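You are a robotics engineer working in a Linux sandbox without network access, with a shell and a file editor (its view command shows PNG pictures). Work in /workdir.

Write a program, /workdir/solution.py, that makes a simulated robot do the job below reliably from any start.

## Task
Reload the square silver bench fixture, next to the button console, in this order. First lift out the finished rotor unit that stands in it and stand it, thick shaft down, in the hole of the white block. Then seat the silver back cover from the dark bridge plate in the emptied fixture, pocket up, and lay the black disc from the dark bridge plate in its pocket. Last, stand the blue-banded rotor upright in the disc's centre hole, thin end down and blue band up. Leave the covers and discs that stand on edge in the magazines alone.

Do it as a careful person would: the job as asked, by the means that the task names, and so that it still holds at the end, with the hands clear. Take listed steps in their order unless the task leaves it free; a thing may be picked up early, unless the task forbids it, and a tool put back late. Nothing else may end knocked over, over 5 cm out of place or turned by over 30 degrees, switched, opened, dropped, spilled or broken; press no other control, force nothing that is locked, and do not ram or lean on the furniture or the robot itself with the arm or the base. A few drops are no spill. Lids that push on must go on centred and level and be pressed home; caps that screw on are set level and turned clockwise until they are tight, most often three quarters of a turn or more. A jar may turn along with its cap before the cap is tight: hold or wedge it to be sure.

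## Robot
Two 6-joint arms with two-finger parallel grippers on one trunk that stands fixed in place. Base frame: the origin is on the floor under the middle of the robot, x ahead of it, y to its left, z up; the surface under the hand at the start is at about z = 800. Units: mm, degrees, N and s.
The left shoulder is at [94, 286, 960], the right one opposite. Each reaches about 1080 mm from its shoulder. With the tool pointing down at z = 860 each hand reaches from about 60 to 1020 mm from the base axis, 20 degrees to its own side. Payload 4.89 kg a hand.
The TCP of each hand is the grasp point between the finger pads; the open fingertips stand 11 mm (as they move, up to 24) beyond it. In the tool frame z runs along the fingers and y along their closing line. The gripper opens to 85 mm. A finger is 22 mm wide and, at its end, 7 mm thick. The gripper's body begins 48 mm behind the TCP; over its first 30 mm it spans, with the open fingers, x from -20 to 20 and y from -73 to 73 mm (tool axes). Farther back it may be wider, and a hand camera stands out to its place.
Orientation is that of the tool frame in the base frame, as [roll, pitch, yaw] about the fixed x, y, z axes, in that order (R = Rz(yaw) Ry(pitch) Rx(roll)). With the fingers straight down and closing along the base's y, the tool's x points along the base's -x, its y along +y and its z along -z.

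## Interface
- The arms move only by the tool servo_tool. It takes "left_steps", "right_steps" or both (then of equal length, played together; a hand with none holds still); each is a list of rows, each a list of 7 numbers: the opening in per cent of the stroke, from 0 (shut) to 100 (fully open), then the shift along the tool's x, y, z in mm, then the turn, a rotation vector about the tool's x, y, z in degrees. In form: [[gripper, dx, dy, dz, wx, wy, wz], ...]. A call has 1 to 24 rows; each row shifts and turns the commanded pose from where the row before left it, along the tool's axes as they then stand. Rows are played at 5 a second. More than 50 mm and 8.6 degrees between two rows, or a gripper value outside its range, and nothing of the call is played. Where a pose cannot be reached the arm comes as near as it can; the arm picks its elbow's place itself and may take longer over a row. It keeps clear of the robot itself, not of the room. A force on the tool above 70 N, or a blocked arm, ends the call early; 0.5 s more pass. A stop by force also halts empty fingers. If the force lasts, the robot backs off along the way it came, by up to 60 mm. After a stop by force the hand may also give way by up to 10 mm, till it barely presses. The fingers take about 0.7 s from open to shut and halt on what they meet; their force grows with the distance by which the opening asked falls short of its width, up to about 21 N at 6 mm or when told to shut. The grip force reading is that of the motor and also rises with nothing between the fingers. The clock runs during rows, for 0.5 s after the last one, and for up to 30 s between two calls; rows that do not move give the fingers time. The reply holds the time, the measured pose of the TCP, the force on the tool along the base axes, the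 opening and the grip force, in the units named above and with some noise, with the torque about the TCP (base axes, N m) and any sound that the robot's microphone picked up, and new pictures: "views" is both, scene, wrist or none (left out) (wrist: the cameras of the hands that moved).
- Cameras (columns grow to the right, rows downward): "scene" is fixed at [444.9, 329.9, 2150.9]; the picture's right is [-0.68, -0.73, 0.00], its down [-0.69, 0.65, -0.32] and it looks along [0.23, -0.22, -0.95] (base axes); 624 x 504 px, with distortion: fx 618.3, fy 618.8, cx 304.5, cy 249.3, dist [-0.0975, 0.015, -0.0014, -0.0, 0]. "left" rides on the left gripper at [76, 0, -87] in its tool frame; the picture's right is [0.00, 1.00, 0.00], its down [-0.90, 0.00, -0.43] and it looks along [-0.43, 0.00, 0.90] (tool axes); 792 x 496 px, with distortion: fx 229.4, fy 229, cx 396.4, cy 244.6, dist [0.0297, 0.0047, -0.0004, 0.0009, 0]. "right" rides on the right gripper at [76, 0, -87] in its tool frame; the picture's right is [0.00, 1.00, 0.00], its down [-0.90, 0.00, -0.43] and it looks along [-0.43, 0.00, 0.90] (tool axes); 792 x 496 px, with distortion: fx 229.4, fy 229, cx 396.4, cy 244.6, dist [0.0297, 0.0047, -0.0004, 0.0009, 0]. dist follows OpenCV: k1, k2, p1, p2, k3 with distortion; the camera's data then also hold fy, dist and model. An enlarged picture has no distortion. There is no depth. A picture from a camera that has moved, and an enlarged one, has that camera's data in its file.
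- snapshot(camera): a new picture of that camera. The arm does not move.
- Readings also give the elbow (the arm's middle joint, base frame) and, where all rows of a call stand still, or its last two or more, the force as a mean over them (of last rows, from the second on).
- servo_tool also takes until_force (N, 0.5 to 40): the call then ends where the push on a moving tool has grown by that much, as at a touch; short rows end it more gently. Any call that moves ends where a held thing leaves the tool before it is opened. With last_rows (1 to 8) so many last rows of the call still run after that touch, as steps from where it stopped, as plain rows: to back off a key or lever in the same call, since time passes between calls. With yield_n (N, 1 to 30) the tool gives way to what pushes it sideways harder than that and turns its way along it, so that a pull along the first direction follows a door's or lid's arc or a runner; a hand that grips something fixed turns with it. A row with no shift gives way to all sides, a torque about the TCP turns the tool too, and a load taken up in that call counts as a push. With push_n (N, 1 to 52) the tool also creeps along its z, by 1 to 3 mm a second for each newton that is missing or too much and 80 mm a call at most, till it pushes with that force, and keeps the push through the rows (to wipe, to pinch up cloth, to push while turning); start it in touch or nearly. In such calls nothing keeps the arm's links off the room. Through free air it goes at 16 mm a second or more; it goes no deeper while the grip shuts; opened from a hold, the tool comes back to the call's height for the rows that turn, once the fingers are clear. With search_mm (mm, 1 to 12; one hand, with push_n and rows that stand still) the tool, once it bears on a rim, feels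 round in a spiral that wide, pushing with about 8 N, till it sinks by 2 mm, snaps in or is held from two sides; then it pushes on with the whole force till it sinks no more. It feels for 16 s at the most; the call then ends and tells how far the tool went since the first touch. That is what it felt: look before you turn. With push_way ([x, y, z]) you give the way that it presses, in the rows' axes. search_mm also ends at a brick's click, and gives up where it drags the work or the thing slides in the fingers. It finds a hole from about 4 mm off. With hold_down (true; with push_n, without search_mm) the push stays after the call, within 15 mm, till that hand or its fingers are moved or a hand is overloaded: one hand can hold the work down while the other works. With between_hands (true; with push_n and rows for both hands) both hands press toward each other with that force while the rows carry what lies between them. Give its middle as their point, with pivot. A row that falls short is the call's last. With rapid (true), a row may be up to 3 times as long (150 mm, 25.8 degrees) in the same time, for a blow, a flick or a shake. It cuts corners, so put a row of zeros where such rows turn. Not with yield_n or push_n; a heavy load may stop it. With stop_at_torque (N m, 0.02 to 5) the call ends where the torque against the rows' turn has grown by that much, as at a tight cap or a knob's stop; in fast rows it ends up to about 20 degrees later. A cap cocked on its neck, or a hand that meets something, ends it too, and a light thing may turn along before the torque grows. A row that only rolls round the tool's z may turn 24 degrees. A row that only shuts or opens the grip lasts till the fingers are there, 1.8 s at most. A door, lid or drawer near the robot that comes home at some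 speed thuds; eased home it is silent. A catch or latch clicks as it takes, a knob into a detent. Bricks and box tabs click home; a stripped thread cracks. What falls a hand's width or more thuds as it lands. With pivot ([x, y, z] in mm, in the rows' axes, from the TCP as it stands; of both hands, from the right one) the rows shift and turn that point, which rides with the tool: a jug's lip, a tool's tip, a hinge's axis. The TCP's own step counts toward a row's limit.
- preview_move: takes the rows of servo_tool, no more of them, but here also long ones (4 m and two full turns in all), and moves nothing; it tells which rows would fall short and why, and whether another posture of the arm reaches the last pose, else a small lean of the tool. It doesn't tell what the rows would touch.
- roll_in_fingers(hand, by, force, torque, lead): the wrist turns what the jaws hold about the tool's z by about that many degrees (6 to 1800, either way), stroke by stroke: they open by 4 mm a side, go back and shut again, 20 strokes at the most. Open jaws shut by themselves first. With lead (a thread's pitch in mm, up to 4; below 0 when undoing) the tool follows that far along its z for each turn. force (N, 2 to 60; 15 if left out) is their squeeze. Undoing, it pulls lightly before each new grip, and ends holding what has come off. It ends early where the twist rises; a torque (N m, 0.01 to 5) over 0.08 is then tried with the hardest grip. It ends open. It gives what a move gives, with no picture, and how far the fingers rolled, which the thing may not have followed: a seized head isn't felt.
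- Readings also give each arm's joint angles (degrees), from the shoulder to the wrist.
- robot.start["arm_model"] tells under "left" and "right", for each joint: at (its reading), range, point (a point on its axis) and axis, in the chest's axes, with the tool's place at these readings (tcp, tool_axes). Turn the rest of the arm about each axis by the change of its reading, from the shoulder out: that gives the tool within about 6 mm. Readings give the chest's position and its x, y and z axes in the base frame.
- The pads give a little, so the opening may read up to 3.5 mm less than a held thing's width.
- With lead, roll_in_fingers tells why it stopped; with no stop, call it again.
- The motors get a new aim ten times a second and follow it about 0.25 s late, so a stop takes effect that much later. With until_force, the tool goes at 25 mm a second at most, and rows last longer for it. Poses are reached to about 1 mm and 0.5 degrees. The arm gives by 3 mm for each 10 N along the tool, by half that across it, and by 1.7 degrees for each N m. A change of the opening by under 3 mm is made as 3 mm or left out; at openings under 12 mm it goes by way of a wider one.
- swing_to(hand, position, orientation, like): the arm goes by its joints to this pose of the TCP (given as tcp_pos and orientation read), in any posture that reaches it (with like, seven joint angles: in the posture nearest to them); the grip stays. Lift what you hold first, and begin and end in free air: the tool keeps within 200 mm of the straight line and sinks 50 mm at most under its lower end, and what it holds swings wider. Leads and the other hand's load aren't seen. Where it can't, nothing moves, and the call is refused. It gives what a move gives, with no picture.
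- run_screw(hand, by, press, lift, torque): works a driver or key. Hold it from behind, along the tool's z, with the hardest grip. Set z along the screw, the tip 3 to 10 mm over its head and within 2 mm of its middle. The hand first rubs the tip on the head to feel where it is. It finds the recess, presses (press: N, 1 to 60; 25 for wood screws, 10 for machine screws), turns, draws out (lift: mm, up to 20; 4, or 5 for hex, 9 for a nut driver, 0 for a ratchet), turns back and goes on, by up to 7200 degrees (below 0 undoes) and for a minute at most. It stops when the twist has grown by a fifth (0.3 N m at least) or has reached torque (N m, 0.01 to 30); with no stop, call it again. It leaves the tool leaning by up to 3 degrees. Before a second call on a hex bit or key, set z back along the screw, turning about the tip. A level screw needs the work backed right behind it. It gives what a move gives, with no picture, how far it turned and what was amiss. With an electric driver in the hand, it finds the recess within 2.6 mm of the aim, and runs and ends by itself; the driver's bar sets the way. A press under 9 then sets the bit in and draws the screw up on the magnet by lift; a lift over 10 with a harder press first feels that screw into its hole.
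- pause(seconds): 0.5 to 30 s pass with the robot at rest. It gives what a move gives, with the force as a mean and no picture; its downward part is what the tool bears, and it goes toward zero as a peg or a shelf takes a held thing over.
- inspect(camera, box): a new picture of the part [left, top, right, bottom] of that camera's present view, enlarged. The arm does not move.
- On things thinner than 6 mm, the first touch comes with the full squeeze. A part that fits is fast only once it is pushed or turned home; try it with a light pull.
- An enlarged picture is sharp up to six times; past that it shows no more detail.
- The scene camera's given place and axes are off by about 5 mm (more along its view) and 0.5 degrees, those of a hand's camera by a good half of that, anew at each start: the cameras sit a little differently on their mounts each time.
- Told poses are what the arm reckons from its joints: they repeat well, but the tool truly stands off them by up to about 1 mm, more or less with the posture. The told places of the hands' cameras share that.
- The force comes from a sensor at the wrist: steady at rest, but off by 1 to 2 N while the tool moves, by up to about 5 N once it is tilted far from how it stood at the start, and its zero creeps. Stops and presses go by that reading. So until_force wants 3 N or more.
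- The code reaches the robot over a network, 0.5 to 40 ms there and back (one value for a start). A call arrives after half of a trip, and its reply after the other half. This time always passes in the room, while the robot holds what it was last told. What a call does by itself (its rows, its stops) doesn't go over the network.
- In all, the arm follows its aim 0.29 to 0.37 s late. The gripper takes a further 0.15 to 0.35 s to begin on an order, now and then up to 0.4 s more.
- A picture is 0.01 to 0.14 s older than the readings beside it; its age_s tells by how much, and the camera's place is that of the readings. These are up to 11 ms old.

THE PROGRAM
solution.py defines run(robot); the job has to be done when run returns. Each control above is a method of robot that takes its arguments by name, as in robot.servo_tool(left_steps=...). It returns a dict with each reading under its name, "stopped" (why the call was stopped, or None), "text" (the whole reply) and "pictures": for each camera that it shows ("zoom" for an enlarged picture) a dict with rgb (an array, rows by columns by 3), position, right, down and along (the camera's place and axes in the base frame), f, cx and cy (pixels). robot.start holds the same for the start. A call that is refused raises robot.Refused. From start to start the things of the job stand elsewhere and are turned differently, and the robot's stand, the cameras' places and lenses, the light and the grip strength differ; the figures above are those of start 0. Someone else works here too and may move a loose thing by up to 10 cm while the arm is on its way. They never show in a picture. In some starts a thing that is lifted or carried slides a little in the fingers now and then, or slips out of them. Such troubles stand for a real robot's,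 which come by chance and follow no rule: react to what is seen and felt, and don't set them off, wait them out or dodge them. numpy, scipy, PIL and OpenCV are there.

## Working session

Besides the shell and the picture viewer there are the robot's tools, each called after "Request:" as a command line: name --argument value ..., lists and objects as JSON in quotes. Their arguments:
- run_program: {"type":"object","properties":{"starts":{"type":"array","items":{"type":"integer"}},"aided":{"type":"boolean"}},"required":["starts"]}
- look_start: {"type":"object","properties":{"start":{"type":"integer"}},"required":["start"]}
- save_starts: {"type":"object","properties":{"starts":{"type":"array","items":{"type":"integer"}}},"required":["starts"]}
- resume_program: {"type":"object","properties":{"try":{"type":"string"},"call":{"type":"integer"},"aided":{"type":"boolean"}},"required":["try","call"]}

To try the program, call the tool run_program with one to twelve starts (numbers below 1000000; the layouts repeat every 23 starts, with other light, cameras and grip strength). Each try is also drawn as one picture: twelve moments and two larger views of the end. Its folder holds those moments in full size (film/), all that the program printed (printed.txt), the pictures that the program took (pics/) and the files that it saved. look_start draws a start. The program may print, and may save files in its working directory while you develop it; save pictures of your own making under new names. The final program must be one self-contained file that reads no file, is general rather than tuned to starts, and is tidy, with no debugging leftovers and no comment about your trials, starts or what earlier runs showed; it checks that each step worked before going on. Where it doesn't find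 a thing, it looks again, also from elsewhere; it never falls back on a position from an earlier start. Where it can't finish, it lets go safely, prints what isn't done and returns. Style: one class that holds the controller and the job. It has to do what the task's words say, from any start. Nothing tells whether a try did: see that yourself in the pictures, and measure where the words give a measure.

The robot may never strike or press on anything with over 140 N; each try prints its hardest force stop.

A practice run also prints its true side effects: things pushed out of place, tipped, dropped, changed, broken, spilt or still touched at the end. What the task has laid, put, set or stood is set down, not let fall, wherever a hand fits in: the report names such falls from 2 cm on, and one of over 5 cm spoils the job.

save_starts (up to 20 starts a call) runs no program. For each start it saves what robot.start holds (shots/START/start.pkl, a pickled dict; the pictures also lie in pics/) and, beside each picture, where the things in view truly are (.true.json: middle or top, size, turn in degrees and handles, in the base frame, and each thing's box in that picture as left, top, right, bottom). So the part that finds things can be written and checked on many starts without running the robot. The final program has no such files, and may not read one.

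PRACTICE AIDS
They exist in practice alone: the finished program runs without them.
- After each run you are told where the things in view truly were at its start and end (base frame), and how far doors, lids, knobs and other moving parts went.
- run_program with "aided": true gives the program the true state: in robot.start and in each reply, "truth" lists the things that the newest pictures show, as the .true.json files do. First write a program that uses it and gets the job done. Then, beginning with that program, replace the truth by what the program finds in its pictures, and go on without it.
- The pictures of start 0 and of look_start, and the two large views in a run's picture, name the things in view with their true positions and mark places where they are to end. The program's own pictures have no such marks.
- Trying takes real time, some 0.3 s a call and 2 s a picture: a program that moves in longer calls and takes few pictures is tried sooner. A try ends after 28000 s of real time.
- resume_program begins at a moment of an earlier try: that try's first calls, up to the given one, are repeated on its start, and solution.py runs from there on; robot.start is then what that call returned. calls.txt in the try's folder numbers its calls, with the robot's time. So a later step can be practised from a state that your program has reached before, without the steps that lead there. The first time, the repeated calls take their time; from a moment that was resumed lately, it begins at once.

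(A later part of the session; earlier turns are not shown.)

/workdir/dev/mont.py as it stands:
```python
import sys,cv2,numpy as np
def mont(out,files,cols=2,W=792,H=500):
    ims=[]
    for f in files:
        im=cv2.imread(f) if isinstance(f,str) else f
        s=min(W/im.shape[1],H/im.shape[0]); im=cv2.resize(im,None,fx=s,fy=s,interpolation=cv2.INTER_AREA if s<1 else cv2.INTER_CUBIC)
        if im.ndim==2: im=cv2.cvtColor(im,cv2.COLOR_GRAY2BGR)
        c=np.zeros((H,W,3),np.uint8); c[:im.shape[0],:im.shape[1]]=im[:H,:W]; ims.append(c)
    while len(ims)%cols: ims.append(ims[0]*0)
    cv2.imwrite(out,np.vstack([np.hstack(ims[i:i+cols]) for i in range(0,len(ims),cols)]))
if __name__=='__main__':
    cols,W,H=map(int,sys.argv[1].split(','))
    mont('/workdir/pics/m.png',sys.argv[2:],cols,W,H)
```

```bash
cd /workdir/runs/010_start5 && ls | head -20; cut -c1-190 log.txt
```

```text
calls.txt
film
film.png
log.txt
m001.jpg
m001.pkl
m002.jpg
m002.pkl
m003.jpg
m003.pkl
m004.jpg
m004.pkl
m005.jpg
m005.pkl
m006.jpg
m006.pkl
m007.jpg
m007.pkl
m008.jpg
m008.pkl
  [001] t3  pads 0.90 at [ 429.1  470.1 1088.5]  (0.2s)
  [002] t10  pads 0.92 at [ 427.7 -469.  1091.5]  (0.2s)
  search scene unit [ 590. -220.] ['0.19 [ 702. -176.]'] 0.3s
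  search scene unit [590. 260.] ['0.36 [654. 212.]'] 0.3s
  search scene unit [ 970. -220.] ['0.21 [ 858. -324.]'] 0.3s
  search scene unit [970. 260.] ['0.26 [1086.  336.]'] 0.3s
  [003] t10 s:wide capped 0.66 at [652.3 211.6 800.6] err [  2.6 -13.2  -3.4] tilt 0.2/0 (0.2s)
  [004] t15 l:wide fixture 0.67 at [649.3 225.3 800.1] err [-0.6  0.3  0.1] tilt 0.1/None (0.3s)
  search scene block [639.6 -94.7] ['0.34 [ 656. -147.]'] 0.3s
  search scene block [639.2 385.3] ['0.25 [667. 197.]'] 0.3s
  search scene block [1019.6  -94.4] ['0.64 [1096. -246.]'] 0.3s
  search scene block [1019.2  385.6] ['0.24 [951. 526.]'] 0.3s
  [005] t20 s:wide block 0.71 at [1095.6 -245.7  799.6] err [  1.6 -13.7  -6.4] tilt 0.0/None (0.2s)
  search scene rotor [639.6 -94.7] ['0.31 [640. -27.]'] 0.7s
  search scene rotor [639.2 385.3] ['0.22 [659. 237.]'] 0.7s
  search scene rotor [1019.6  -94.4] ['0.39 [1052.   18.]'] 0.7s
  search scene rotor [1019.2  385.6] ['0.21 [1087.  358.]'] 0.7s
  [006] t20 s:wide rotor 0.39 at [971.7  17.1 817.7] err [  1.7 -12.9  -8.7] tilt 90.3/90 (0.2s)
  search scene cover [639.6 -94.7] ['0.19 [620. -63.]'] 0.3s
  search scene cover [639.2 385.3] ['0.32 [615. 261.]'] 0.3s
  search scene cover [1019.6  -94.4] ['0.14 [1072. -262.]'] 0.3s
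  search scene cover [1019.2  385.6] ['0.51 [1095.  402.]'] 0.3s
  [007] t20 s:wide cover 0.63 at [1095.9  401.2  800.4] err [  1.8 -14.8  -5.6] tilt 0.2/0 (0.2s)
  search scene disc [639.6 -94.7] ['0.28 [ 664. -167.]'] 0.1s
  search scene disc [639.2 385.3] ['0.23 [619. 265.]'] 0.1s
  search scene disc [1019.6  -94.4] ['0.16 [1184. -266.]'] 0.1s
  search scene disc [1019.2  385.6] ['0.75 [943. 270.]'] 0.1s
  [008] t20 s:wide disc 0.74 at [943.1 270.8 800.7] err [  2.1 -14.2  -5. ] tilt 0.0/0 (0.1s)
  [009] t33 r:wide block 0.88 at [1094.3 -231.8  805.9] err [ 0.3  0.2 -0.1] tilt 0.1/None (0.3s)
  [010] t43 l:wide unit 0.54 at [649.4 224.9 803.4] err [ 0.4 -0.1 -0.6] tilt 0.7/0 (0.2s)
MOVE unit t43
PICK unit right [26.1 65.  -0.1] grip at [-3.9  7.1 86.8]
  [011] t52 r:exact unit 0.41 at [650.8 225.6 803.4] err [ 0.7  0.8 -0.6] tilt 0.1/0 (0.2s)
  [012] t63 r:held unit 0.41 at [656.3 228.1 805.8] err [0.8 0.7 1.5] tilt 4.3/0 (0.3s)
     slid [-2.  -0.2 -0.9] 4.3 deg
  [013] t77 r:held unit 0.48 at [1088.  -233.6  907.5] err [ 0.1 -0.2 -0.7] tilt 4.1/4 (0.4s)
     slid [ 2.2 -0.2 -0.1] 3.9 deg
  [014] t77 r:wide block 0.72 at [1093.7 -231.8  805.3] err [-0.3  0.1 -0.7] tilt 0.1/None (0.3s)
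  [015] t82 r:held unit 0.48 at [1093.1 -232.   880. ] err [ 0.3 -0.2 -0. ] tilt 0.2/0 (0.4s)
  [016] t82 r:exact block 0.73 at [1093.9 -231.8  805.6] err [-0.1  0.2 -0.4] tilt 0.1/None (0.2s)
  stop t92 touch [1087.6, -235.0, 898.5] [-0.4, 1.6, -4.8] 39.2
  [017] t92 r:held unit 0.43 at [1097.8 -228.7  813.5] err [-0.   0.5  1.4] tilt 3.4/0 (0.4s)
     slid [-1.7  0.2 -0.3] 3.0 deg
RELEASE unit off seat [3.9 3.1 1.9] slant 3.4 tool [27.7 65.   0.1] F [-0.4, 1.6, -4.8]
  seated? unit True [3.9 3.1 1.9] 3.4
  [018] t101 r:wide unit 0.51 at [1094.3 -231.4  813.4] err [-3.8 -0.5  1.3] tilt 3.1/0 (0.2s)
  [019] t101 r:wide block 0.85 at [1094.5 -231.9  805.5] err [ 0.5  0.1 -0.5] tilt 0.1/None (0.3s)
  [020] t101 r:wide block 0.86 at [1094.5 -231.9  805.5] err [ 0.5  0.1 -0.5] tilt 0.1/None (0.3s)
  seated? unit True [-0.2  0.4  1.9] 3.1
  [021] t111 l:wide fixture 0.77 at [649.1 225.2 800. ] err [-0.8  0.2 -0. ] tilt 0.1/None (0.4s)
  [022] t116 l:wide cover 0.75 at [1093.1  415.7  806.1] err [-0.8 -0.4  0.1] tilt 0.9/0 (0.5s)
MOVE cover t116
PICK cover left [33.  43.9  0.2] grip at [-0.7  0.  26.6]
  [023] t120 l:exact cover 0.78 at [1094.   415.8  805.5] err [ 0.1 -0.2 -0.5] tilt 0.3/0 (0.2s)
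  [024] t130 l:held cover 0.61 at [1092.5  415.3  805.9] err [-1.2 -0.6 -0.1] tilt 1.6/0 (0.5s)
  [025] t137 l:held cover 0.60 at [649.5 225.4 862.9] err [-0.6 -0.5 -0.2] tilt 0.7/2 (0.6s)
  [026] t137 l:wide fixture 0.48 at [649.1 224.8 799.3] err [-0.9 -0.2 -0.7] tilt 0.1/None (1.0s)
  [027] t141 l:held cover 0.60 at [649.2 225.6 834.3] err [-0.7 -0.4  0.3] tilt 0.2/1 (0.6s)
  [028] t141 l:exact fixture 0.64 at [649.6 224.9 799.8] err [-0.3 -0.1 -0.2] tilt 0.1/None (0.2s)
  stop t147 touch [649.8, 224.1, 846.7] [-1.3, -0.3, -3.2] 80.1
  [029] t147 l:held cover 0.71 at [649.7 224.2 819.7] err [-0.1  0.2 -0.3] tilt 1.1/0 (0.7s)
RELEASE cover off seat [ 0.1 -0.8 -0.2] slant 1.1 tool [ 0.8 45.   0.5] F [-1.3, -0.3, -3.2]
  seated? cover True [ 0.1 -0.8 -0.2] 1.1
  [030] t154 l:wide cover 0.70 at [649.3 224.2 820.3] err [-0.5  0.2  0.3] tilt 1.0/0 (0.6s)
  [031] t154 l:wide fixture 0.78 at [649.1 225.1 800.2] err [-0.9  0.1  0.2] tilt 0.1/None (0.5s)
  seated? cover True [ 0.7 -1.1 -0.6] 0.1
  [032] t157 l:wide cover 0.70 at [649.5 224.4 820.2] err [-0.4  0.4  0.2] tilt 0.8/0 (0.5s)
  [033] t162 l:wide disc 0.83 at [940.  285.1 806.5] err [-0.9  0.1  0.8] tilt 0.9/0 (0.2s)
  seated? cover True [ 0.7 -0.9 -0.4] 0.1
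MOVE disc t162
PICK disc left [-13.9   4.   -0. ] grip at [-0.5  0.1 21.1]
  [034] t164 l:exact disc 0.86 at [940.3 284.9 806.2] err [-0.7 -0.1  0.5] tilt 0.0/0 (0.2s)
  [035] t172 l:held disc 0.86 at [939.9 284.5 806.7] err [-1.1 -0.5 -0. ] tilt 1.1/0 (0.2s)
  [036] t178 l:held disc 0.87 at [649.7 223.8 878.8] err [-1.3 -0.2  0.1] tilt 0.2/1 (0.3s)
  [037] t178 l:wide cover 0.52 at [648.9 223.8 820.5] err [-0.8  0.   0.5] tilt 1.7/0 (0.6s)
  [038] t183 l:held disc 0.69 at [649.4 223.6 851.5] err [-0.6 -0.4  0.8] tilt 0.2/1 (0.3s)
  [039] t183 l:exact cover 0.67 at [649.4 224.2 821.4] err [-0.5  0.2  1.4] tilt 0.2/0 (0.2s)
  stop t188 touch [649.1, 224.3, 863.9] [-0.8, -0.2, -1.1] 59.9
  [040] t188 l:held disc 0.66 at [649.7 224.3 842.5] err [-0.3  0.3 -0.2] tilt 0.3/1 (0.3s)
RELEASE disc off seat [0.2 0.  8. ] slant 0.3 tool [-13.9   4.9   0.3] F [-0.8, -0.2, -1.1]
  seated? disc False [0.2 0.  8. ] 0.3
  [041] t196 l:wide cover 0.64 at [649.5 224.3 820.6] err [-0.7  0.1  0.6] tilt 1.2/0 (0.6s)
  [042] t199 l:wide disc 0.67 at [650.5 224.3 834.4] err [-0.9  0.4  1.7] tilt 5.6/0 (0.2s)
  [043] t199 l:wide cover 0.62 at [649.2 224.1 820.2] err [-1.  -0.1  0.2] tilt 1.1/0 (0.6s)
  seated? disc False [1.6 0.4 1.1] 5.6
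  seated? cover True [-0.2 -1.2  0.2] 0.1
MOVE disc t199
PICK disc right [46.2  3.  -4.7] grip at [ 0.   0.  20.3]
  [044] t212 r:exact disc 0.68 at [651.1 223.7 834.4] err [-0.3 -0.2  1.7] tilt 5.6/0 (0.2s)
  stop t220 stopped in row 1 (right hand): the force on the tool passed its limit at 70 N (the readings are from after the [647.4, 227.0, 866.8] [0.9, -1.0, 2.4] 1.7
RELEASE disc off seat [ 2.2 -0.2  1.1] slant 5.6 tool [47.   3.1 -3.6] F [-0.9, 0.3, 2.4]
PRINT disc: the grip missed; trying again
  [045] t232 s:wide block 0.67 at [1095.5 -245.7  800.2] err [  1.5 -13.7  -5.8] tilt 0.1/None (0.3s)
  [046] t232 s:wide rotor 0.38 at [971.7  17.4 816.1] err [  1.7 -12.6 -10.4] tilt 90.4/90 (0.2s)
  seated? cover True [-0.2 -1.2  0.2] 0.1
  [047] t237 l:wide disc 0.68 at [649.4 226.6 834.5] err [-0.9  0.6  1.8] tilt 3.8/0 (0.2s)
  [048] t237 l:wide cover 0.61 at [647.4 226.5 820.9] err [-0.4 -0.5  0.9] tilt 1.3/0 (0.5s)
  seated? disc True [1.5 0.2 1.1] 3.8
  [049] t240 l:wide disc 0.65 at [649.  226.7 834.3] err [-1.3  0.7  1.6] tilt 3.6/0 (0.3s)
  [050] t243 l:wide rotor 0.56 at [969.8  29.8 825. ] err [-0.2  0.  -1. ] tilt 90.0/90 (0.7s)
  seated? disc True [1.1 0.3 0.9] 3.6
MOVE rotor t243
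PICK rotor left [  9.1  36.1 -14.9] grip at [-11.7   2.6  65. ]
  [051] t249 l:exact rotor 0.73 at [969.2  29.7 825.5] err [-0.8 -0.1 -0.6] tilt 90.0/90 (0.3s)
  [052] t256 l:held rotor 0.76 at [969.   29.6 825.7] err [-1.  -0.3 -0.4] tilt 90.0/90 (0.7s)
  [053] t266 l:held rotor 0.72 at [728.4 404.4 859.5] err [-1.6 -0.1 -0.1] tilt 89.7/90 (0.7s)
  stop t274 touch [793.6, 404.5, 832.7] [-1.8, -0.1, -6.1] 40.0
RELEASE rotor off seat [ 79.1 177.7   0.7] slant 90.1 tool [ 0.1 36.9  0. ] F [-1.8, -0.1, -6.1]
  [054] t283 l:wide disc 0.63 at [649.3 226.7 834.4] err [-0.9  0.8  1.7] tilt 3.6/0 (0.3s)
  [055] t286 l:wide rotor 0.51 at [728.8 396.  818.8] err [-1.2  0.1 -0.8] tilt 89.7/90 (0.4s)
  seated? disc True [1.4 0.4 1. ] 3.6
MOVE rotor t286
PICK rotor left [  0. -25.   0.] grip at [-8.2  0.3 77.8]
  [056] t290 l:exact rotor 0.43 at [729.  396.1 819.6] err [-1.   0.1 -0.4] tilt 90.0/90 (0.2s)
  [057] t300 l:held rotor 0.50 at [729.1 395.9 819.6] err [-0.9 -0.1 -0.2] tilt 89.9/90 (0.5s)
  [058] t309 l:held rotor 0.49 at [648.7 227.  880.4] err [ 0.3  0.1 -0.6] tilt 0.4/0 (0.5s)
  [059] t309 l:wide disc 0.63 at [640.1 226.2 839.5] err [-9.9  0.2  6.8] tilt 0.3/0 (0.3s)
  [060] t314 l:held rotor 0.49 at [639.8 226.  856.8] err [ 0.1 -0.2 -1.2] tilt 0.2/0 (0.5s)
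  [061] t314 l:exact disc 0.67 at [639.9 226.3 837.4] err [-10.1   0.3   4.7] tilt 0.1/0 (0.2s)
  stop t319 touch [632.7, 225.8, 918.5] [-0.1, 0.4, -5.7] 39.2
  [062] t319 l:held rotor 0.49 at [640.4 225.8 841.4] err [-0.6 -0.1 -0.6] tilt 0.1/1 (0.5s)
  [063] t324 l:held rotor 0.47 at [640.6 226.8 883.5] err [-0.2 -0.8 -0.5] tilt 0.7/1 (0.5s)
  [064] t324 l:wide disc 0.66 at [640.  226.1 839.1] err [-10.    0.1   6.4] tilt 0.2/0 (0.3s)
  [065] t330 l:held rotor 0.49 at [639.6 226.9 857.1] err [-0.5 -0.2  0.1] tilt 0.1/1 (0.5s)
  [066] t330 l:exact disc 0.66 at [639.7 226.4 837.7] err [-10.3   0.4   5. ] tilt 0.1/0 (0.2s)
  stop t333 touch [631.6, 226.7, 918.6] [-0.7, 0.1, -6.0] 39.2
  [067] t333 l:held rotor 0.48 at [639.6 227.2 841.5] err [-0.7 -0.2 -0.5] tilt 0.4/1 (0.5s)
  [068] t338 l:held rotor 0.49 at [640.1 226.  883.4] err [-0.2  0.1 -0.6] tilt 0.3/1 (0.5s)
  [069] t338 l:wide disc 0.65 at [639.9 226.1 839.1] err [-10.    0.1   6.4] tilt 0.2/0 (0.3s)
  [070] t343 l:held rotor 0.49 at [638.7 225.5 856.5] err [ 0.  -0.1 -0.5] tilt 0.4/0 (0.5s)
  [071] t343 l:exact disc 0.67 at [639.9 226.3 837.7] err [-10.1   0.3   5. ] tilt 0.1/0 (0.2s)
  stop t348 touch [633.9, 225.9, 918.7] [-0.6, 0.1, -6.0] 39.2
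  [072] t348 l:held rotor 0.46 at [641.4 226.5 841.5] err [-0.4 -0.1 -0.5] tilt 0.4/1 (0.4s)
  [073] t352 l:held rotor 0.45 at [641.  227.5 884.1] err [-0.7 -0.9 -0.9] tilt 0.6/1 (0.4s)
  [074] t352 l:wide disc 0.61 at [637.6 226.2 840.5] err [-12.3   0.2   7.8] tilt 1.1/0 (0.3s)
  [075] t357 l:held rotor 0.51 at [640.5 225.7 856.7] err [ 0.3 -0.5 -0.3] tilt 0.5/1 (0.4s)
  [076] t357 l:exact disc 0.68 at [640.  226.2 837.4] err [-10.    0.2   4.7] tilt 0.1/0 (0.2s)
  stop t362 touch [630.6, 225.3, 918.3] [-0.9, 0.3, -5.4] 39.2
  [077] t362 l:held rotor 0.46 at [638.4 225.6 841.2] err [ 0.2 -0.6 -0.8] tilt 0.2/1 (0.4s)
  [078] t366 l:held rotor 0.49 at [641.1 226.1 883.6] err [ 0.1 -0.4 -0.4] tilt 0.8/1 (0.4s)
  [079] t366 l:wide disc 0.66 at [639.9 226.  839.3] err [-10.   -0.    6.6] tilt 0.3/0 (0.3s)
  [080] t372 l:held rotor 0.48 at [640.6 226.1 857.7] err [-0.6 -0.7 -0.3] tilt 0.3/1 (0.5s)
  [081] t372 l:exact disc 0.65 at [640.5 225.8 837.8] err [-9.5 -0.2  5.1] tilt 0.1/0 (0.2s)
  stop t376 touch [632.2, 226.1, 918.7] [-0.9, 0.4, -5.5] 39.2
  [082] t376 l:held rotor 0.47 at [639.3 226.7 841.5] err [-0.2  0.1 -0.5] tilt 0.5/1 (0.5s)
  [083] t379 l:held rotor 0.49 at [641.5 225.9 883.4] err [-0.3 -0.2 -0.6] tilt 0.6/1 (0.5s)
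  [084] t379 l:wide disc 0.60 at [637.6 226.4 840.6] err [-12.3   0.4   7.9] tilt 1.3/0 (0.3s)
  [085] t383 l:held rotor 0.49 at [640.3 225.8 857. ] err [-0.5  0.  -0. ] tilt 0.2/0 (0.5s)
  [086] t383 l:exact disc 0.68 at [639.8 226.3 837.5] err [-10.2   0.3   4.8] tilt 0.1/0 (0.2s)
  stop t388 touch [634.0, 226.5, 918.5] [-0.4, 0.1, -5.9] 39.2
  [087] t388 l:held rotor 0.46 at [641.7 226.7 841.4] err [-0.4 -0.4 -0.6] tilt 0.1/1 (0.4s)
  [088] t392 l:held rotor 0.48 at [640.7 226.9 883.2] err [-0.8 -0.4 -0.8] tilt 0.4/1 (0.4s)
  [089] t392 l:wide disc 0.65 at [639.4 226.2 839.3] err [-10.6   0.2   6.6] tilt 0.5/0 (0.2s)
  [090] t397 l:held rotor 0.51 at [639.6 226.1 856.8] err [ 0.1 -0.3 -0.2] tilt 0.5/0 (0.4s)
  [091] t397 l:exact disc 0.65 at [639.9 226.2 837.7] err [-10.1   0.2   5. ] tilt 0.1/0 (0.2s)
  stop t402 touch [628.7, 226.0, 918.4] [-1.0, 0.3, -6.1] 39.2
  [092] t402 l:held rotor 0.47 at [636.6 226.  841.3] err [-0.6 -0.9 -0.7] tilt 0.2/1 (0.4s)
PRINT rotor: it does not go in; trying again
  [093] t412 l:held rotor 0.50 at [728.6 404.6 858.5] err [-0.4 -0.2  0.2] tilt 89.5/90 (0.4s)
  stop t418 touch [805.9, 405.8, 828.2] [1.4, -0.3, -4.6] 39.2
RELEASE rotor off seat [ 88.7 179.2  -2.9] slant 90.0 tool [  0.3 -25.3   0.1] F [1.4, -0.3, -4.6]
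  [094] t429 s:wide block 0.66 at [1095.6 -245.7  799.6] err [  1.5 -13.7  -6.4] tilt 0.0/None (0.2s)
  seated? cover True [-1.2  1.2  0.3] 0.1
  seated? disc False [-8.  -0.1  4.3] 0.1
  [095] t429 s:wide disc 0.40 at [655.1 209.4 839.8] err [  5.1 -16.6   7.1] tilt 0.1/0 (0.1s)
  search scene disc [639.5 -94.9] ['0.25 [ 704. -183.]'] 0.2s
  search scene disc [638.9 385.1] ['0.51 [643. 221.]'] 0.1s
  search scene disc [1019.5  -94.4] ['0.25 [1088. -266.]'] 0.2s
  search scene disc [1018.9  385.6] ['0.18 [867. 398.]'] 0.1s
  [096] t429 s:wide disc 0.00 at [642.9 221.1 803.3] err [ -7.1  -4.9 -29.4] tilt 0.0/0 (0.1s)
  [097] t429 s:wide disc 0.06 at [ 695.9 -180.4  802.9] err [  45.9 -406.4  -29.8] tilt 0.0/0 (0.1s)
  [098] t429 s:wide disc 0.00 at [1087.5 -266.4  802. ] err [ 437.5 -492.4  -30.7] tilt 0.0/0 (0.1s)
  [099] t429 s:wide disc 0.23 at [ 662.  -167.1  802.5] err [  12.  -393.1  -30.2] tilt 0.0/0 (0.1s)
  search scene disc [639.5 -94.9] ['0.25 [ 704. -183.]'] 0.1s
  search scene disc [638.9 385.1] ['0.51 [643. 221.]'] 0.1s
  search scene disc [1019.5  -94.4] ['0.25 [1088. -266.]'] 0.1s
  search scene disc [1018.9  385.6] ['0.18 [867. 398.]'] 0.1s
  [100] t429 s:wide disc 0.00 at [642.9 221.1 803.3] err [ -7.1  -4.9 -29.4] tilt 0.0/0 (0.1s)
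  [101] t429 s:wide disc 0.06 at [ 695.9 -180.4  802.9] err [  45.9 -406.4  -29.8] tilt 0.0/0 (0.1s)
  [102] t429 s:wide disc 0.00 at [1087.5 -266.4  802. ] err [ 437.5 -492.4  -30.7] tilt 0.0/0 (0.1s)
  [103] t429 s:wide disc 0.23 at [ 662.  -167.1  802.5] err [  12.  -393.1  -30.2] tilt 0.0/0 (0.1s)
  search left disc [639.9 226.2] ['0.19 [704. 214.]'] 0.2s
  [104] t435 l:wide disc 0.10 at [693.  215.1 822.1] err [ 43.  -10.9 -10.6] tilt 0.2/0 (0.1s)
  [105] t435 l:wide disc 0.07 at [692.7 215.1 821.4] err [ 43.5 -11.  -11.4] tilt 11.5/0 (0.2s)
  [106] t435 l:wide disc 0.15 at [606.8 109.5 809.8] err [ -43.8 -116.1  -23. ] tilt 9.4/0 (0.2s)
  [107] t435 l:wide disc 0.14 at [596.2 106.1 807.2] err [ -51.8 -119.9  -26. ] tilt 27.8/0 (0.2s)
  [108] t435 l:wide disc 0.01 at [687.7 200.4 811.4] err [ 37.6 -25.6 -21.3] tilt 0.4/0 (0.2s)
  [109] t435 l:wide disc 0.05 at [690.2 201.6 812.2] err [ 39.3 -24.  -20.6] tilt 14.1/0 (0.2s)
  [110] t435 l:wide disc 0.18 at [605.6 114.6 815.5] err [ -44.6 -111.5  -17.2] tilt 3.4/0 (0.2s)
  [111] t435 l:wide disc 0.17 at [604.8 121.5 820.7] err [ -45.3 -105.4  -12.2] tilt 13.2/0 (0.2s)
  search left disc [575.7 265. ] ['0.62 [668. 225.]'] 0.2s
  [112] t440 l:wide disc 0.00 at [667.7 225.  803.4] err [ 17.7  -1.  -29.3] tilt 0.0/0 (0.1s)
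  [113] t440 l:wide disc 0.00 at [667.5 226.  803.5] err [ 17.7  -0.9 -29.3] tilt 12.0/0 (0.1s)
  [114] t440 l:wide disc 0.00 at [639.7 237.  803.4] err [-10.3  11.  -29.3] tilt 0.0/0 (0.1s)
  [115] t440 l:wide disc 0.00 at [639.5 238.  803.5] err [-10.3  11.1 -29.3] tilt 12.0/0 (0.1s)
  [116] t440 l:wide disc 0.09 at [644.  141.8 798.7] err [ -6.1 -84.4 -34. ] tilt 3.6/0 (0.2s)
  [117] t440 l:wide disc 0.09 at [657.3 182.4 827.4] err [  5.6 -43.3  -5.7] tilt 23.3/0 (0.2s)
  [118] t440 l:wide disc 0.00 at [662.7 219.  812.4] err [ 12.7  -7.  -20.3] tilt 0.0/0 (0.1s)
  [119] t440 l:wide disc 0.00 at [660.5 215.4 811.8] err [  9.7  -9.  -21.3] tilt 24.0/0 (0.1s)
  search left disc [829.  265.4] ['0.11 [725. 273.]'] 0.2s
  [120] t445 l:wide disc 0.07 at [697.9 255.1 825.1] err [48.2 29.4 -7.6] tilt 5.2/0 (0.2s)
  [121] t445 l:wide disc 0.08 at [695.5 255.6 822.5] err [ 47.   29.4 -10.4] tilt 20.5/0 (0.2s)
  [122] t445 l:wide disc 0.09 at [859.3 416.1 809.6] err [209.2 189.5 -23.1] tilt 8.3/0 (0.2s)
  [123] t445 l:wide disc 0.20 at [862.2 407.5 811.8] err [211.7 183.4 -21.4] tilt 28.0/0 (0.2s)
  [124] t445 l:wide disc 0.15 at [676.3 257.6 820.8] err [ 26.3  31.5 -11.9] tilt 1.2/0 (0.2s)
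  [125] t445 l:wide disc 0.12 at [676.8 258.2 814.9] err [ 26.2  31.7 -17.9] tilt 10.7/0 (0.2s)
  [126] t445 l:wide disc 0.16 at [796.1 401.3 835.4] err [145.7 175.5   2.7] tilt 5.6/0 (0.2s)
  [127] t445 l:wide disc 0.22 at [794.2 393.8 831.8] err [143.5 169.6  -1.4] tilt 25.7/0 (0.2s)
  search left disc [576.  25.] ['0.23 [628. -71.]'] 0.2s
  [128] t451 l:wide disc 0.16 at [621.2 -50.4 834. ] err [ -28.8 -276.3    1.3] tilt 2.6/0 (0.2s)
  [129] t451 l:wide disc 0.16 at [631.9 -64.6 805.3] err [ -19.1 -292.   -27.8] tilt 24.2/0 (0.2s)
  [130] t451 l:wide disc 0.14 at [689.4  85.5 813.8] err [  39.4 -140.8  -18.9] tilt 3.3/0 (0.2s)
  [131] t451 l:wide disc 0.21 at [691.   84.9 807.2] err [  42.3 -141.2  -25.7] tilt 17.7/0 (0.2s)
  [132] t451 l:wide disc 0.15 at [687.2  85.4 817.1] err [  37.3 -140.7  -15.6] tilt 1.4/0 (0.2s)
  [133] t451 l:wide disc 0.21 at [690.6  84.9 807.5] err [  41.9 -141.2  -25.4] tilt 18.0/0 (0.2s)
  [134] t451 l:wide disc 0.11 at [621.1  49.4 836.7] err [ -28.9 -176.2    4. ] tilt 4.5/0 (0.2s)
  [135] t451 l:wide disc 0.15 at [634.9  48.1 806.7] err [ -16.2 -178.2  -26.2] tilt 15.8/0 (0.2s)
  search left disc [829.4  25.4] ['0.14 [917. 121.]'] 0.2s
  [136] t457 l:wide disc 0.02 at [904.4 121.4 818.2] err [ 254.5 -104.6  -14.5] tilt 1.9/0 (0.2s)
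  [137] t457 l:wide disc 0.07 at [915.8 124.4 798.9] err [ 267.5 -101.9  -34.2] tilt 23.6/0 (0.2s)
  [138] t457 l:wide disc 0.05 at [728.2  95.3 824.7] err [  78.3 -130.7   -8. ] tilt 1.6/0 (0.2s)
  [139] t457 l:wide disc 0.08 at [724.8  96.6 815.6] err [  75.5 -129.7  -17.2] tilt 10.8/0 (0.2s)
  [140] t457 l:wide disc 0.12 at [673.7  82.8 831.9] err [  24.1 -143.1   -0.9] tilt 5.1/0 (0.2s)
  [141] t457 l:wide disc 0.14 at [678.6  85.4 817.2] err [  26.7 -140.7  -15.9] tilt 25.4/0 (0.2s)
  [142] t457 l:wide disc 0.06 at [910.8  82.2 829.7] err [ 260.9 -143.8   -3. ] tilt 2.1/0 (0.2s)
  [143] t457 l:wide disc 0.08 at [899.1 113.3 828.2] err [ 250.9 -113.    -4.9] tilt 25.2/0 (0.2s)
  search left disc [575.4 505. ] ['0.11 [635. 561.]'] 0.2s
  [144] t463 l:wide disc 0.00 at [605.4 531.  797.6] err [-44.6 305.  -35.1] tilt 0.0/0 (0.1s)
  [145] t463 l:wide disc 0.00 at [607.2 534.  799.7] err [-42.6 307.1 -33.1] tilt 12.0/0 (0.2s)
  [146] t463 l:wide disc 0.00 at [609.4 535.  797.6] err [-40.6 309.  -35.1] tilt 0.0/0 (0.2s)
  [147] t463 l:wide disc 0.00 at [611.2 538.  799.7] err [-38.6 311.1 -33.1] tilt 12.0/0 (0.2s)
  [148] t463 l:wide disc 0.03 at [716.3 395.7 829.9] err [ 66.2 169.9  -2.8] tilt 2.6/0 (0.2s)
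  [149] t463 l:wide disc 0.05 at [713.8 414.9 827.3] err [ 65.5 188.3  -5.8] tilt 24.3/0 (0.2s)
  [150] t463 l:wide disc 0.10 at [732.  406.1 830.3] err [ 81.7 180.2  -2.4] tilt 4.2/0 (0.2s)
  [151] t463 l:wide disc 0.13 at [731.6 411.3 825.1] err [ 80.8 183.4  -8. ] tilt 27.4/0 (0.2s)
  search left disc [828.7 505.4] ['0.32 [869. 385.]'] 0.2s
  [152] t469 l:wide disc 0.10 at [852.5 413.  829.9] err [202.1 186.9  -2.8] tilt 6.4/0 (0.2s)
  [153] t469 l:wide disc 0.10 at [852.9 413.8 828.7] err [202.6 187.   -4.1] tilt 11.2/0 (0.2s)
  [154] t469 l:wide disc 0.12 at [783.3 402.6 799.7] err [133.  176.8 -33. ] tilt 3.6/0 (0.2s)
  [155] t469 l:wide disc 0.27 at [780.2 407.7 804.2] err [130.9 179.9 -29. ] tilt 27.4/0 (0.2s)
  [156] t469 l:wide disc 0.11 at [899.1 548.5 829.2] err [248.7 322.7  -3.6] tilt 5.3/0 (0.2s)
  [157] t469 l:wide disc 0.15 at [902.1 548.5 826.4] err [250.8 322.8  -6.5] tilt 18.3/0 (0.2s)
  [158] t469 l:wide disc 0.11 at [758.1 405.9 812.8] err [108.  180.  -19.9] tilt 0.5/0 (0.2s)
  [159] t469 l:wide disc 0.27 at [778.7 408.8 806.4] err [127.6 180.9 -26.8] tilt 30.0/0 (0.2s)
  search left disc [1082.4  265.7] ['0.11 [1206.  246.]'] 0.2s
  [160] t476 l:wide disc 0.10 at [1212.9  241.6  817.1] err [562.7  15.4 -15.7] tilt 3.7/0 (0.2s)
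  [161] t476 l:wide disc 0.11 at [1208.1  242.3  825.3] err [557.4  15.9  -7.5] tilt 10.3/0 (0.2s)
  [162] t476 l:wide disc 0.11 at [1220.8  208.5  807.4] err [571.  -17.3 -25.3] tilt 3.0/0 (0.2s)
  [163] t476 l:wide disc 0.24 at [1221.7  155.   822.2] err [574.1 -71.2 -11.2] tilt 34.3/0 (0.2s)
  [164] t476 l:wide disc 0.10 at [1197.1  158.2  830.3] err [547.  -67.2  -2.4] tilt 7.7/0 (0.2s)
  [165] t476 l:wide disc 0.10 at [1215.8  125.3  813. ] err [ 566.6 -102.8  -20.3] tilt 31.1/0 (0.2s)
  [166] t476 l:wide disc 0.09 at [1216.   239.8  813.4] err [565.9  14.  -19.3] tilt 2.4/0 (0.2s)
  [167] t476 l:wide disc 0.08 at [1216.9  257.5  817.9] err [565.6  32.7 -15.2] tilt 24.6/0 (0.2s)
  search right disc [ 576.3 -215. ] ['0.30 [ 680. -139.]'] 0.2s
  [168] t487 r:wide disc 0.17 at [ 671.2 -151.2  816.6] err [  21.  -377.7  -16.2] tilt 8.4/0 (0.2s)
  [169] t487 r:wide disc 0.24 at [ 671.6 -151.5  823.8] err [  20.1 -378.    -9.2] tilt 22.2/0 (0.3s)
  [170] t487 r:wide disc 0.15 at [ 670.4 -151.6  818.1] err [  20.2 -378.2  -14.6] tilt 7.7/0 (0.2s)
  [171] t487 r:wide disc 0.25 at [ 671.3 -151.8  824.2] err [  19.9 -378.5   -8.8] tilt 21.7/0 (0.2s)
  [172] t487 r:wide disc 0.17 at [ 607.2 -164.2  796.9] err [ -43.6 -390.8  -36. ] tilt 13.0/0 (0.2s)
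  [173] t487 r:wide disc 0.16 at [ 604.2 -168.7  811.2] err [ -47.3 -394.6  -21.7] tilt 21.1/0 (0.2s)
  [174] t487 r:wide disc 0.14 at [ 607.1 -165.1  797.2] err [ -43.5 -391.4  -35.5] tilt 9.4/0 (0.2s)
  [175] t487 r:wide disc 0.15 at [ 605.7 -165.5  800.2] err [ -45.  -392.   -32.6] tilt 11.2/0 (0.2s)
  search right disc [ 829.7 -214.6] ['0.15 [ 910. -251.]'] 0.2s
  [176] t493 r:wide disc 0.14 at [ 899.4 -249.4  827.4] err [ 249.5 -475.3   -5.3] tilt 1.5/0 (0.2s)
  [177] t493 r:wide disc 0.11 at [ 900.7 -249.1  829.7] err [ 251.2 -475.5   -3.1] tilt 9.1/0 (0.2s)
  [178] t493 r:wide disc 0.07 at [ 706.3 -165.9  822.8] err [  56.4 -392.2   -9.9] tilt 3.4/0 (0.2s)
  [179] t493 r:wide disc 0.08 at [ 709.2 -176.4  795.3] err [  59.7 -404.   -37.8] tilt 22.3/0 (0.2s)
  [180] t493 r:wide disc 0.12 at [ 923.8 -253.   798.7] err [ 274.3 -479.1  -34. ] tilt 7.4/0 (0.2s)
  [181] t493 r:wide disc 0.13 at [ 915.7 -253.8  791.5] err [ 266.  -480.5  -41.3] tilt 10.7/0 (0.2s)
  [182] t493 r:wide disc 0.10 at [ 721.6 -148.4  819.8] err [  71.8 -374.5  -12.9] tilt 3.9/0 (0.2s)
  [183] t493 r:wide disc 0.10 at [ 721.2 -145.8  817. ] err [  71.5 -372.8  -15.8] tilt 13.2/0 (0.2s)
  search right disc [1082.7   25.7] ['0.13 [1199.  110.]'] 0.2s
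  [184] t498 r:wide disc 0.08 at [1204.9  140.4  824.1] err [554.8 -85.8  -8.6] tilt 2.0/0 (0.2s)
  [185] t498 r:wide disc 0.09 at [1217.4  139.1  821.4] err [569.5 -87.1 -11.8] tilt 29.1/0 (0.2s)
  [186] t498 r:wide disc 0.13 at [1212.    24.5  809.2] err [ 562.2 -201.5  -23.5] tilt 2.3/0 (0.2s)
  [187] t498 r:wide disc 0.13 at [1229.7   15.6  810.1] err [ 578.7 -208.6  -23.1] tilt 27.9/0 (0.2s)
  [188] t498 r:wide disc 0.12 at [1235.6   13.2  799.9] err [ 585.7 -212.8  -32.8] tilt 1.4/0 (0.2s)
  [189] t498 r:wide disc 0.39 at [1208.1    9.3  802.3] err [ 560.5 -216.7  -31.1] tilt 33.5/0 (0.2s)
  [190] t498 r:wide disc 0.08 at [1201.6  137.9  825.5] err [551.6 -88.1  -7.2] tilt 0.7/0 (0.2s)
  [191] t498 r:wide disc 0.12 at [1208.2  145.3  827.7] err [560.3 -80.9  -5.5] tilt 27.9/0 (0.2s)
  search left disc [1082.1  505.7] ['0.17 [978. 578.]'] 0.2s
  [192] t512 l:wide disc 0.04 at [989.8 549.3 812.9] err [339.7 322.8 -19.8] tilt 6.3/0 (0.2s)
  [193] t512 l:wide disc 0.06 at [976.3 576.  792.3] err [327.1 351.2 -40.6] tilt 19.1/0 (0.2s)
  [194] t512 l:wide disc 0.04 at [1158.   493.2  814.4] err [508.  267.4 -18.3] tilt 2.2/0 (0.2s)
  [195] t512 l:wide disc 0.11 at [1171.7  494.6  799.4] err [522.6 268.1 -33.4] tilt 14.4/0 (0.2s)
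  [196] t512 l:wide disc 0.06 at [1170.1  494.4  800.8] err [520.7 268.3 -32. ] tilt 8.4/0 (0.2s)
  [197] t512 l:wide disc 0.10 at [1156.1  497.1  816. ] err [507.1 269.3 -17.2] tilt 27.9/0 (0.2s)
  [198] t512 l:wide disc 0.06 at [974.5 614.1 800.2] err [324.1 387.5 -32.5] tilt 9.9/0 (0.2s)
  [199] t512 l:wide disc 0.06 at [975.7 616.7 801.5] err [324.6 389.1 -31.6] tilt 26.0/0 (0.2s)
  search right disc [1083.  -214.3] ['0.13 [1015. -254.]'] 0.2s
  [200] t526 r:wide disc 0.08 at [1031.5 -252.1  801.7] err [ 381.7 -478.   -31. ] tilt 2.2/0 (0.2s)
  [201] t526 r:wide disc 0.15 at [1026.7 -251.6  805.5] err [ 378.9 -477.7  -27.8] tilt 30.8/0 (0.2s)
  [202] t526 r:wide disc 0.18 at [1034.3 -257.   824.9] err [ 384.5 -482.8   -7.8] tilt 3.9/0 (0.2s)
  [203] t526 r:wide disc 0.19 at [1033.4 -258.5  814.2] err [ 384.5 -483.9  -18.7] tilt 17.8/0 (0.2s)
  [204] t526 r:wide disc 0.16 at [1200.2  -89.1  826.1] err [ 550.2 -315.1   -6.6] tilt 0.6/0 (0.2s)
  [205] t526 r:wide disc 0.16 at [1208.8  -98.8  810.9] err [ 560.8 -324.9  -22.3] tilt 26.8/0 (0.2s)
  [206] t526 r:wide disc 0.00 at [ 982.  -307.8  813.5] err [ 331.9 -533.4  -19.2] tilt 5.3/0 (0.2s)
  [207] t526 r:wide disc 0.04 at [ 994.3 -283.   822. ] err [ 344.9 -510.5  -11. ] tilt 22.1/0 (0.2s)
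PRINT Not done (the disc is nowhere to be seen): rotor into disc
```

View /workdir/runs/010_start5/film.png

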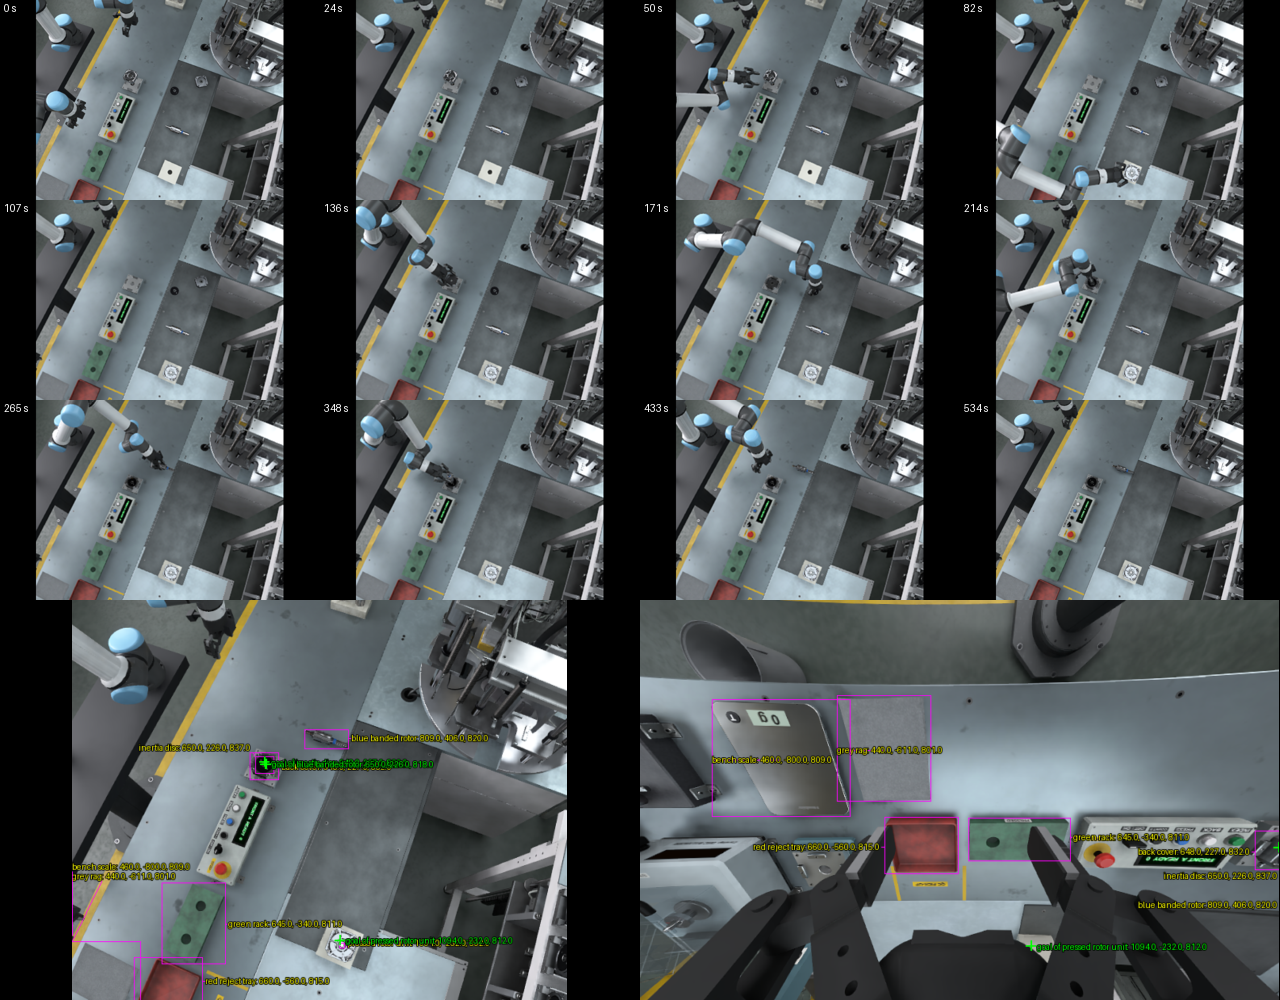

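```bash
cd /workdir && R=runs/010_start5; python3 dev/mont.py 3,520,400 $R/m042.jpg $R/m059.jpg $R/m061.jpg $R/m058.jpg $R/m012.jpg $R/m017.jpg $R/m018.jpg $R/m011.jpg $R/m037.jpg
```

```text
(no output)
```

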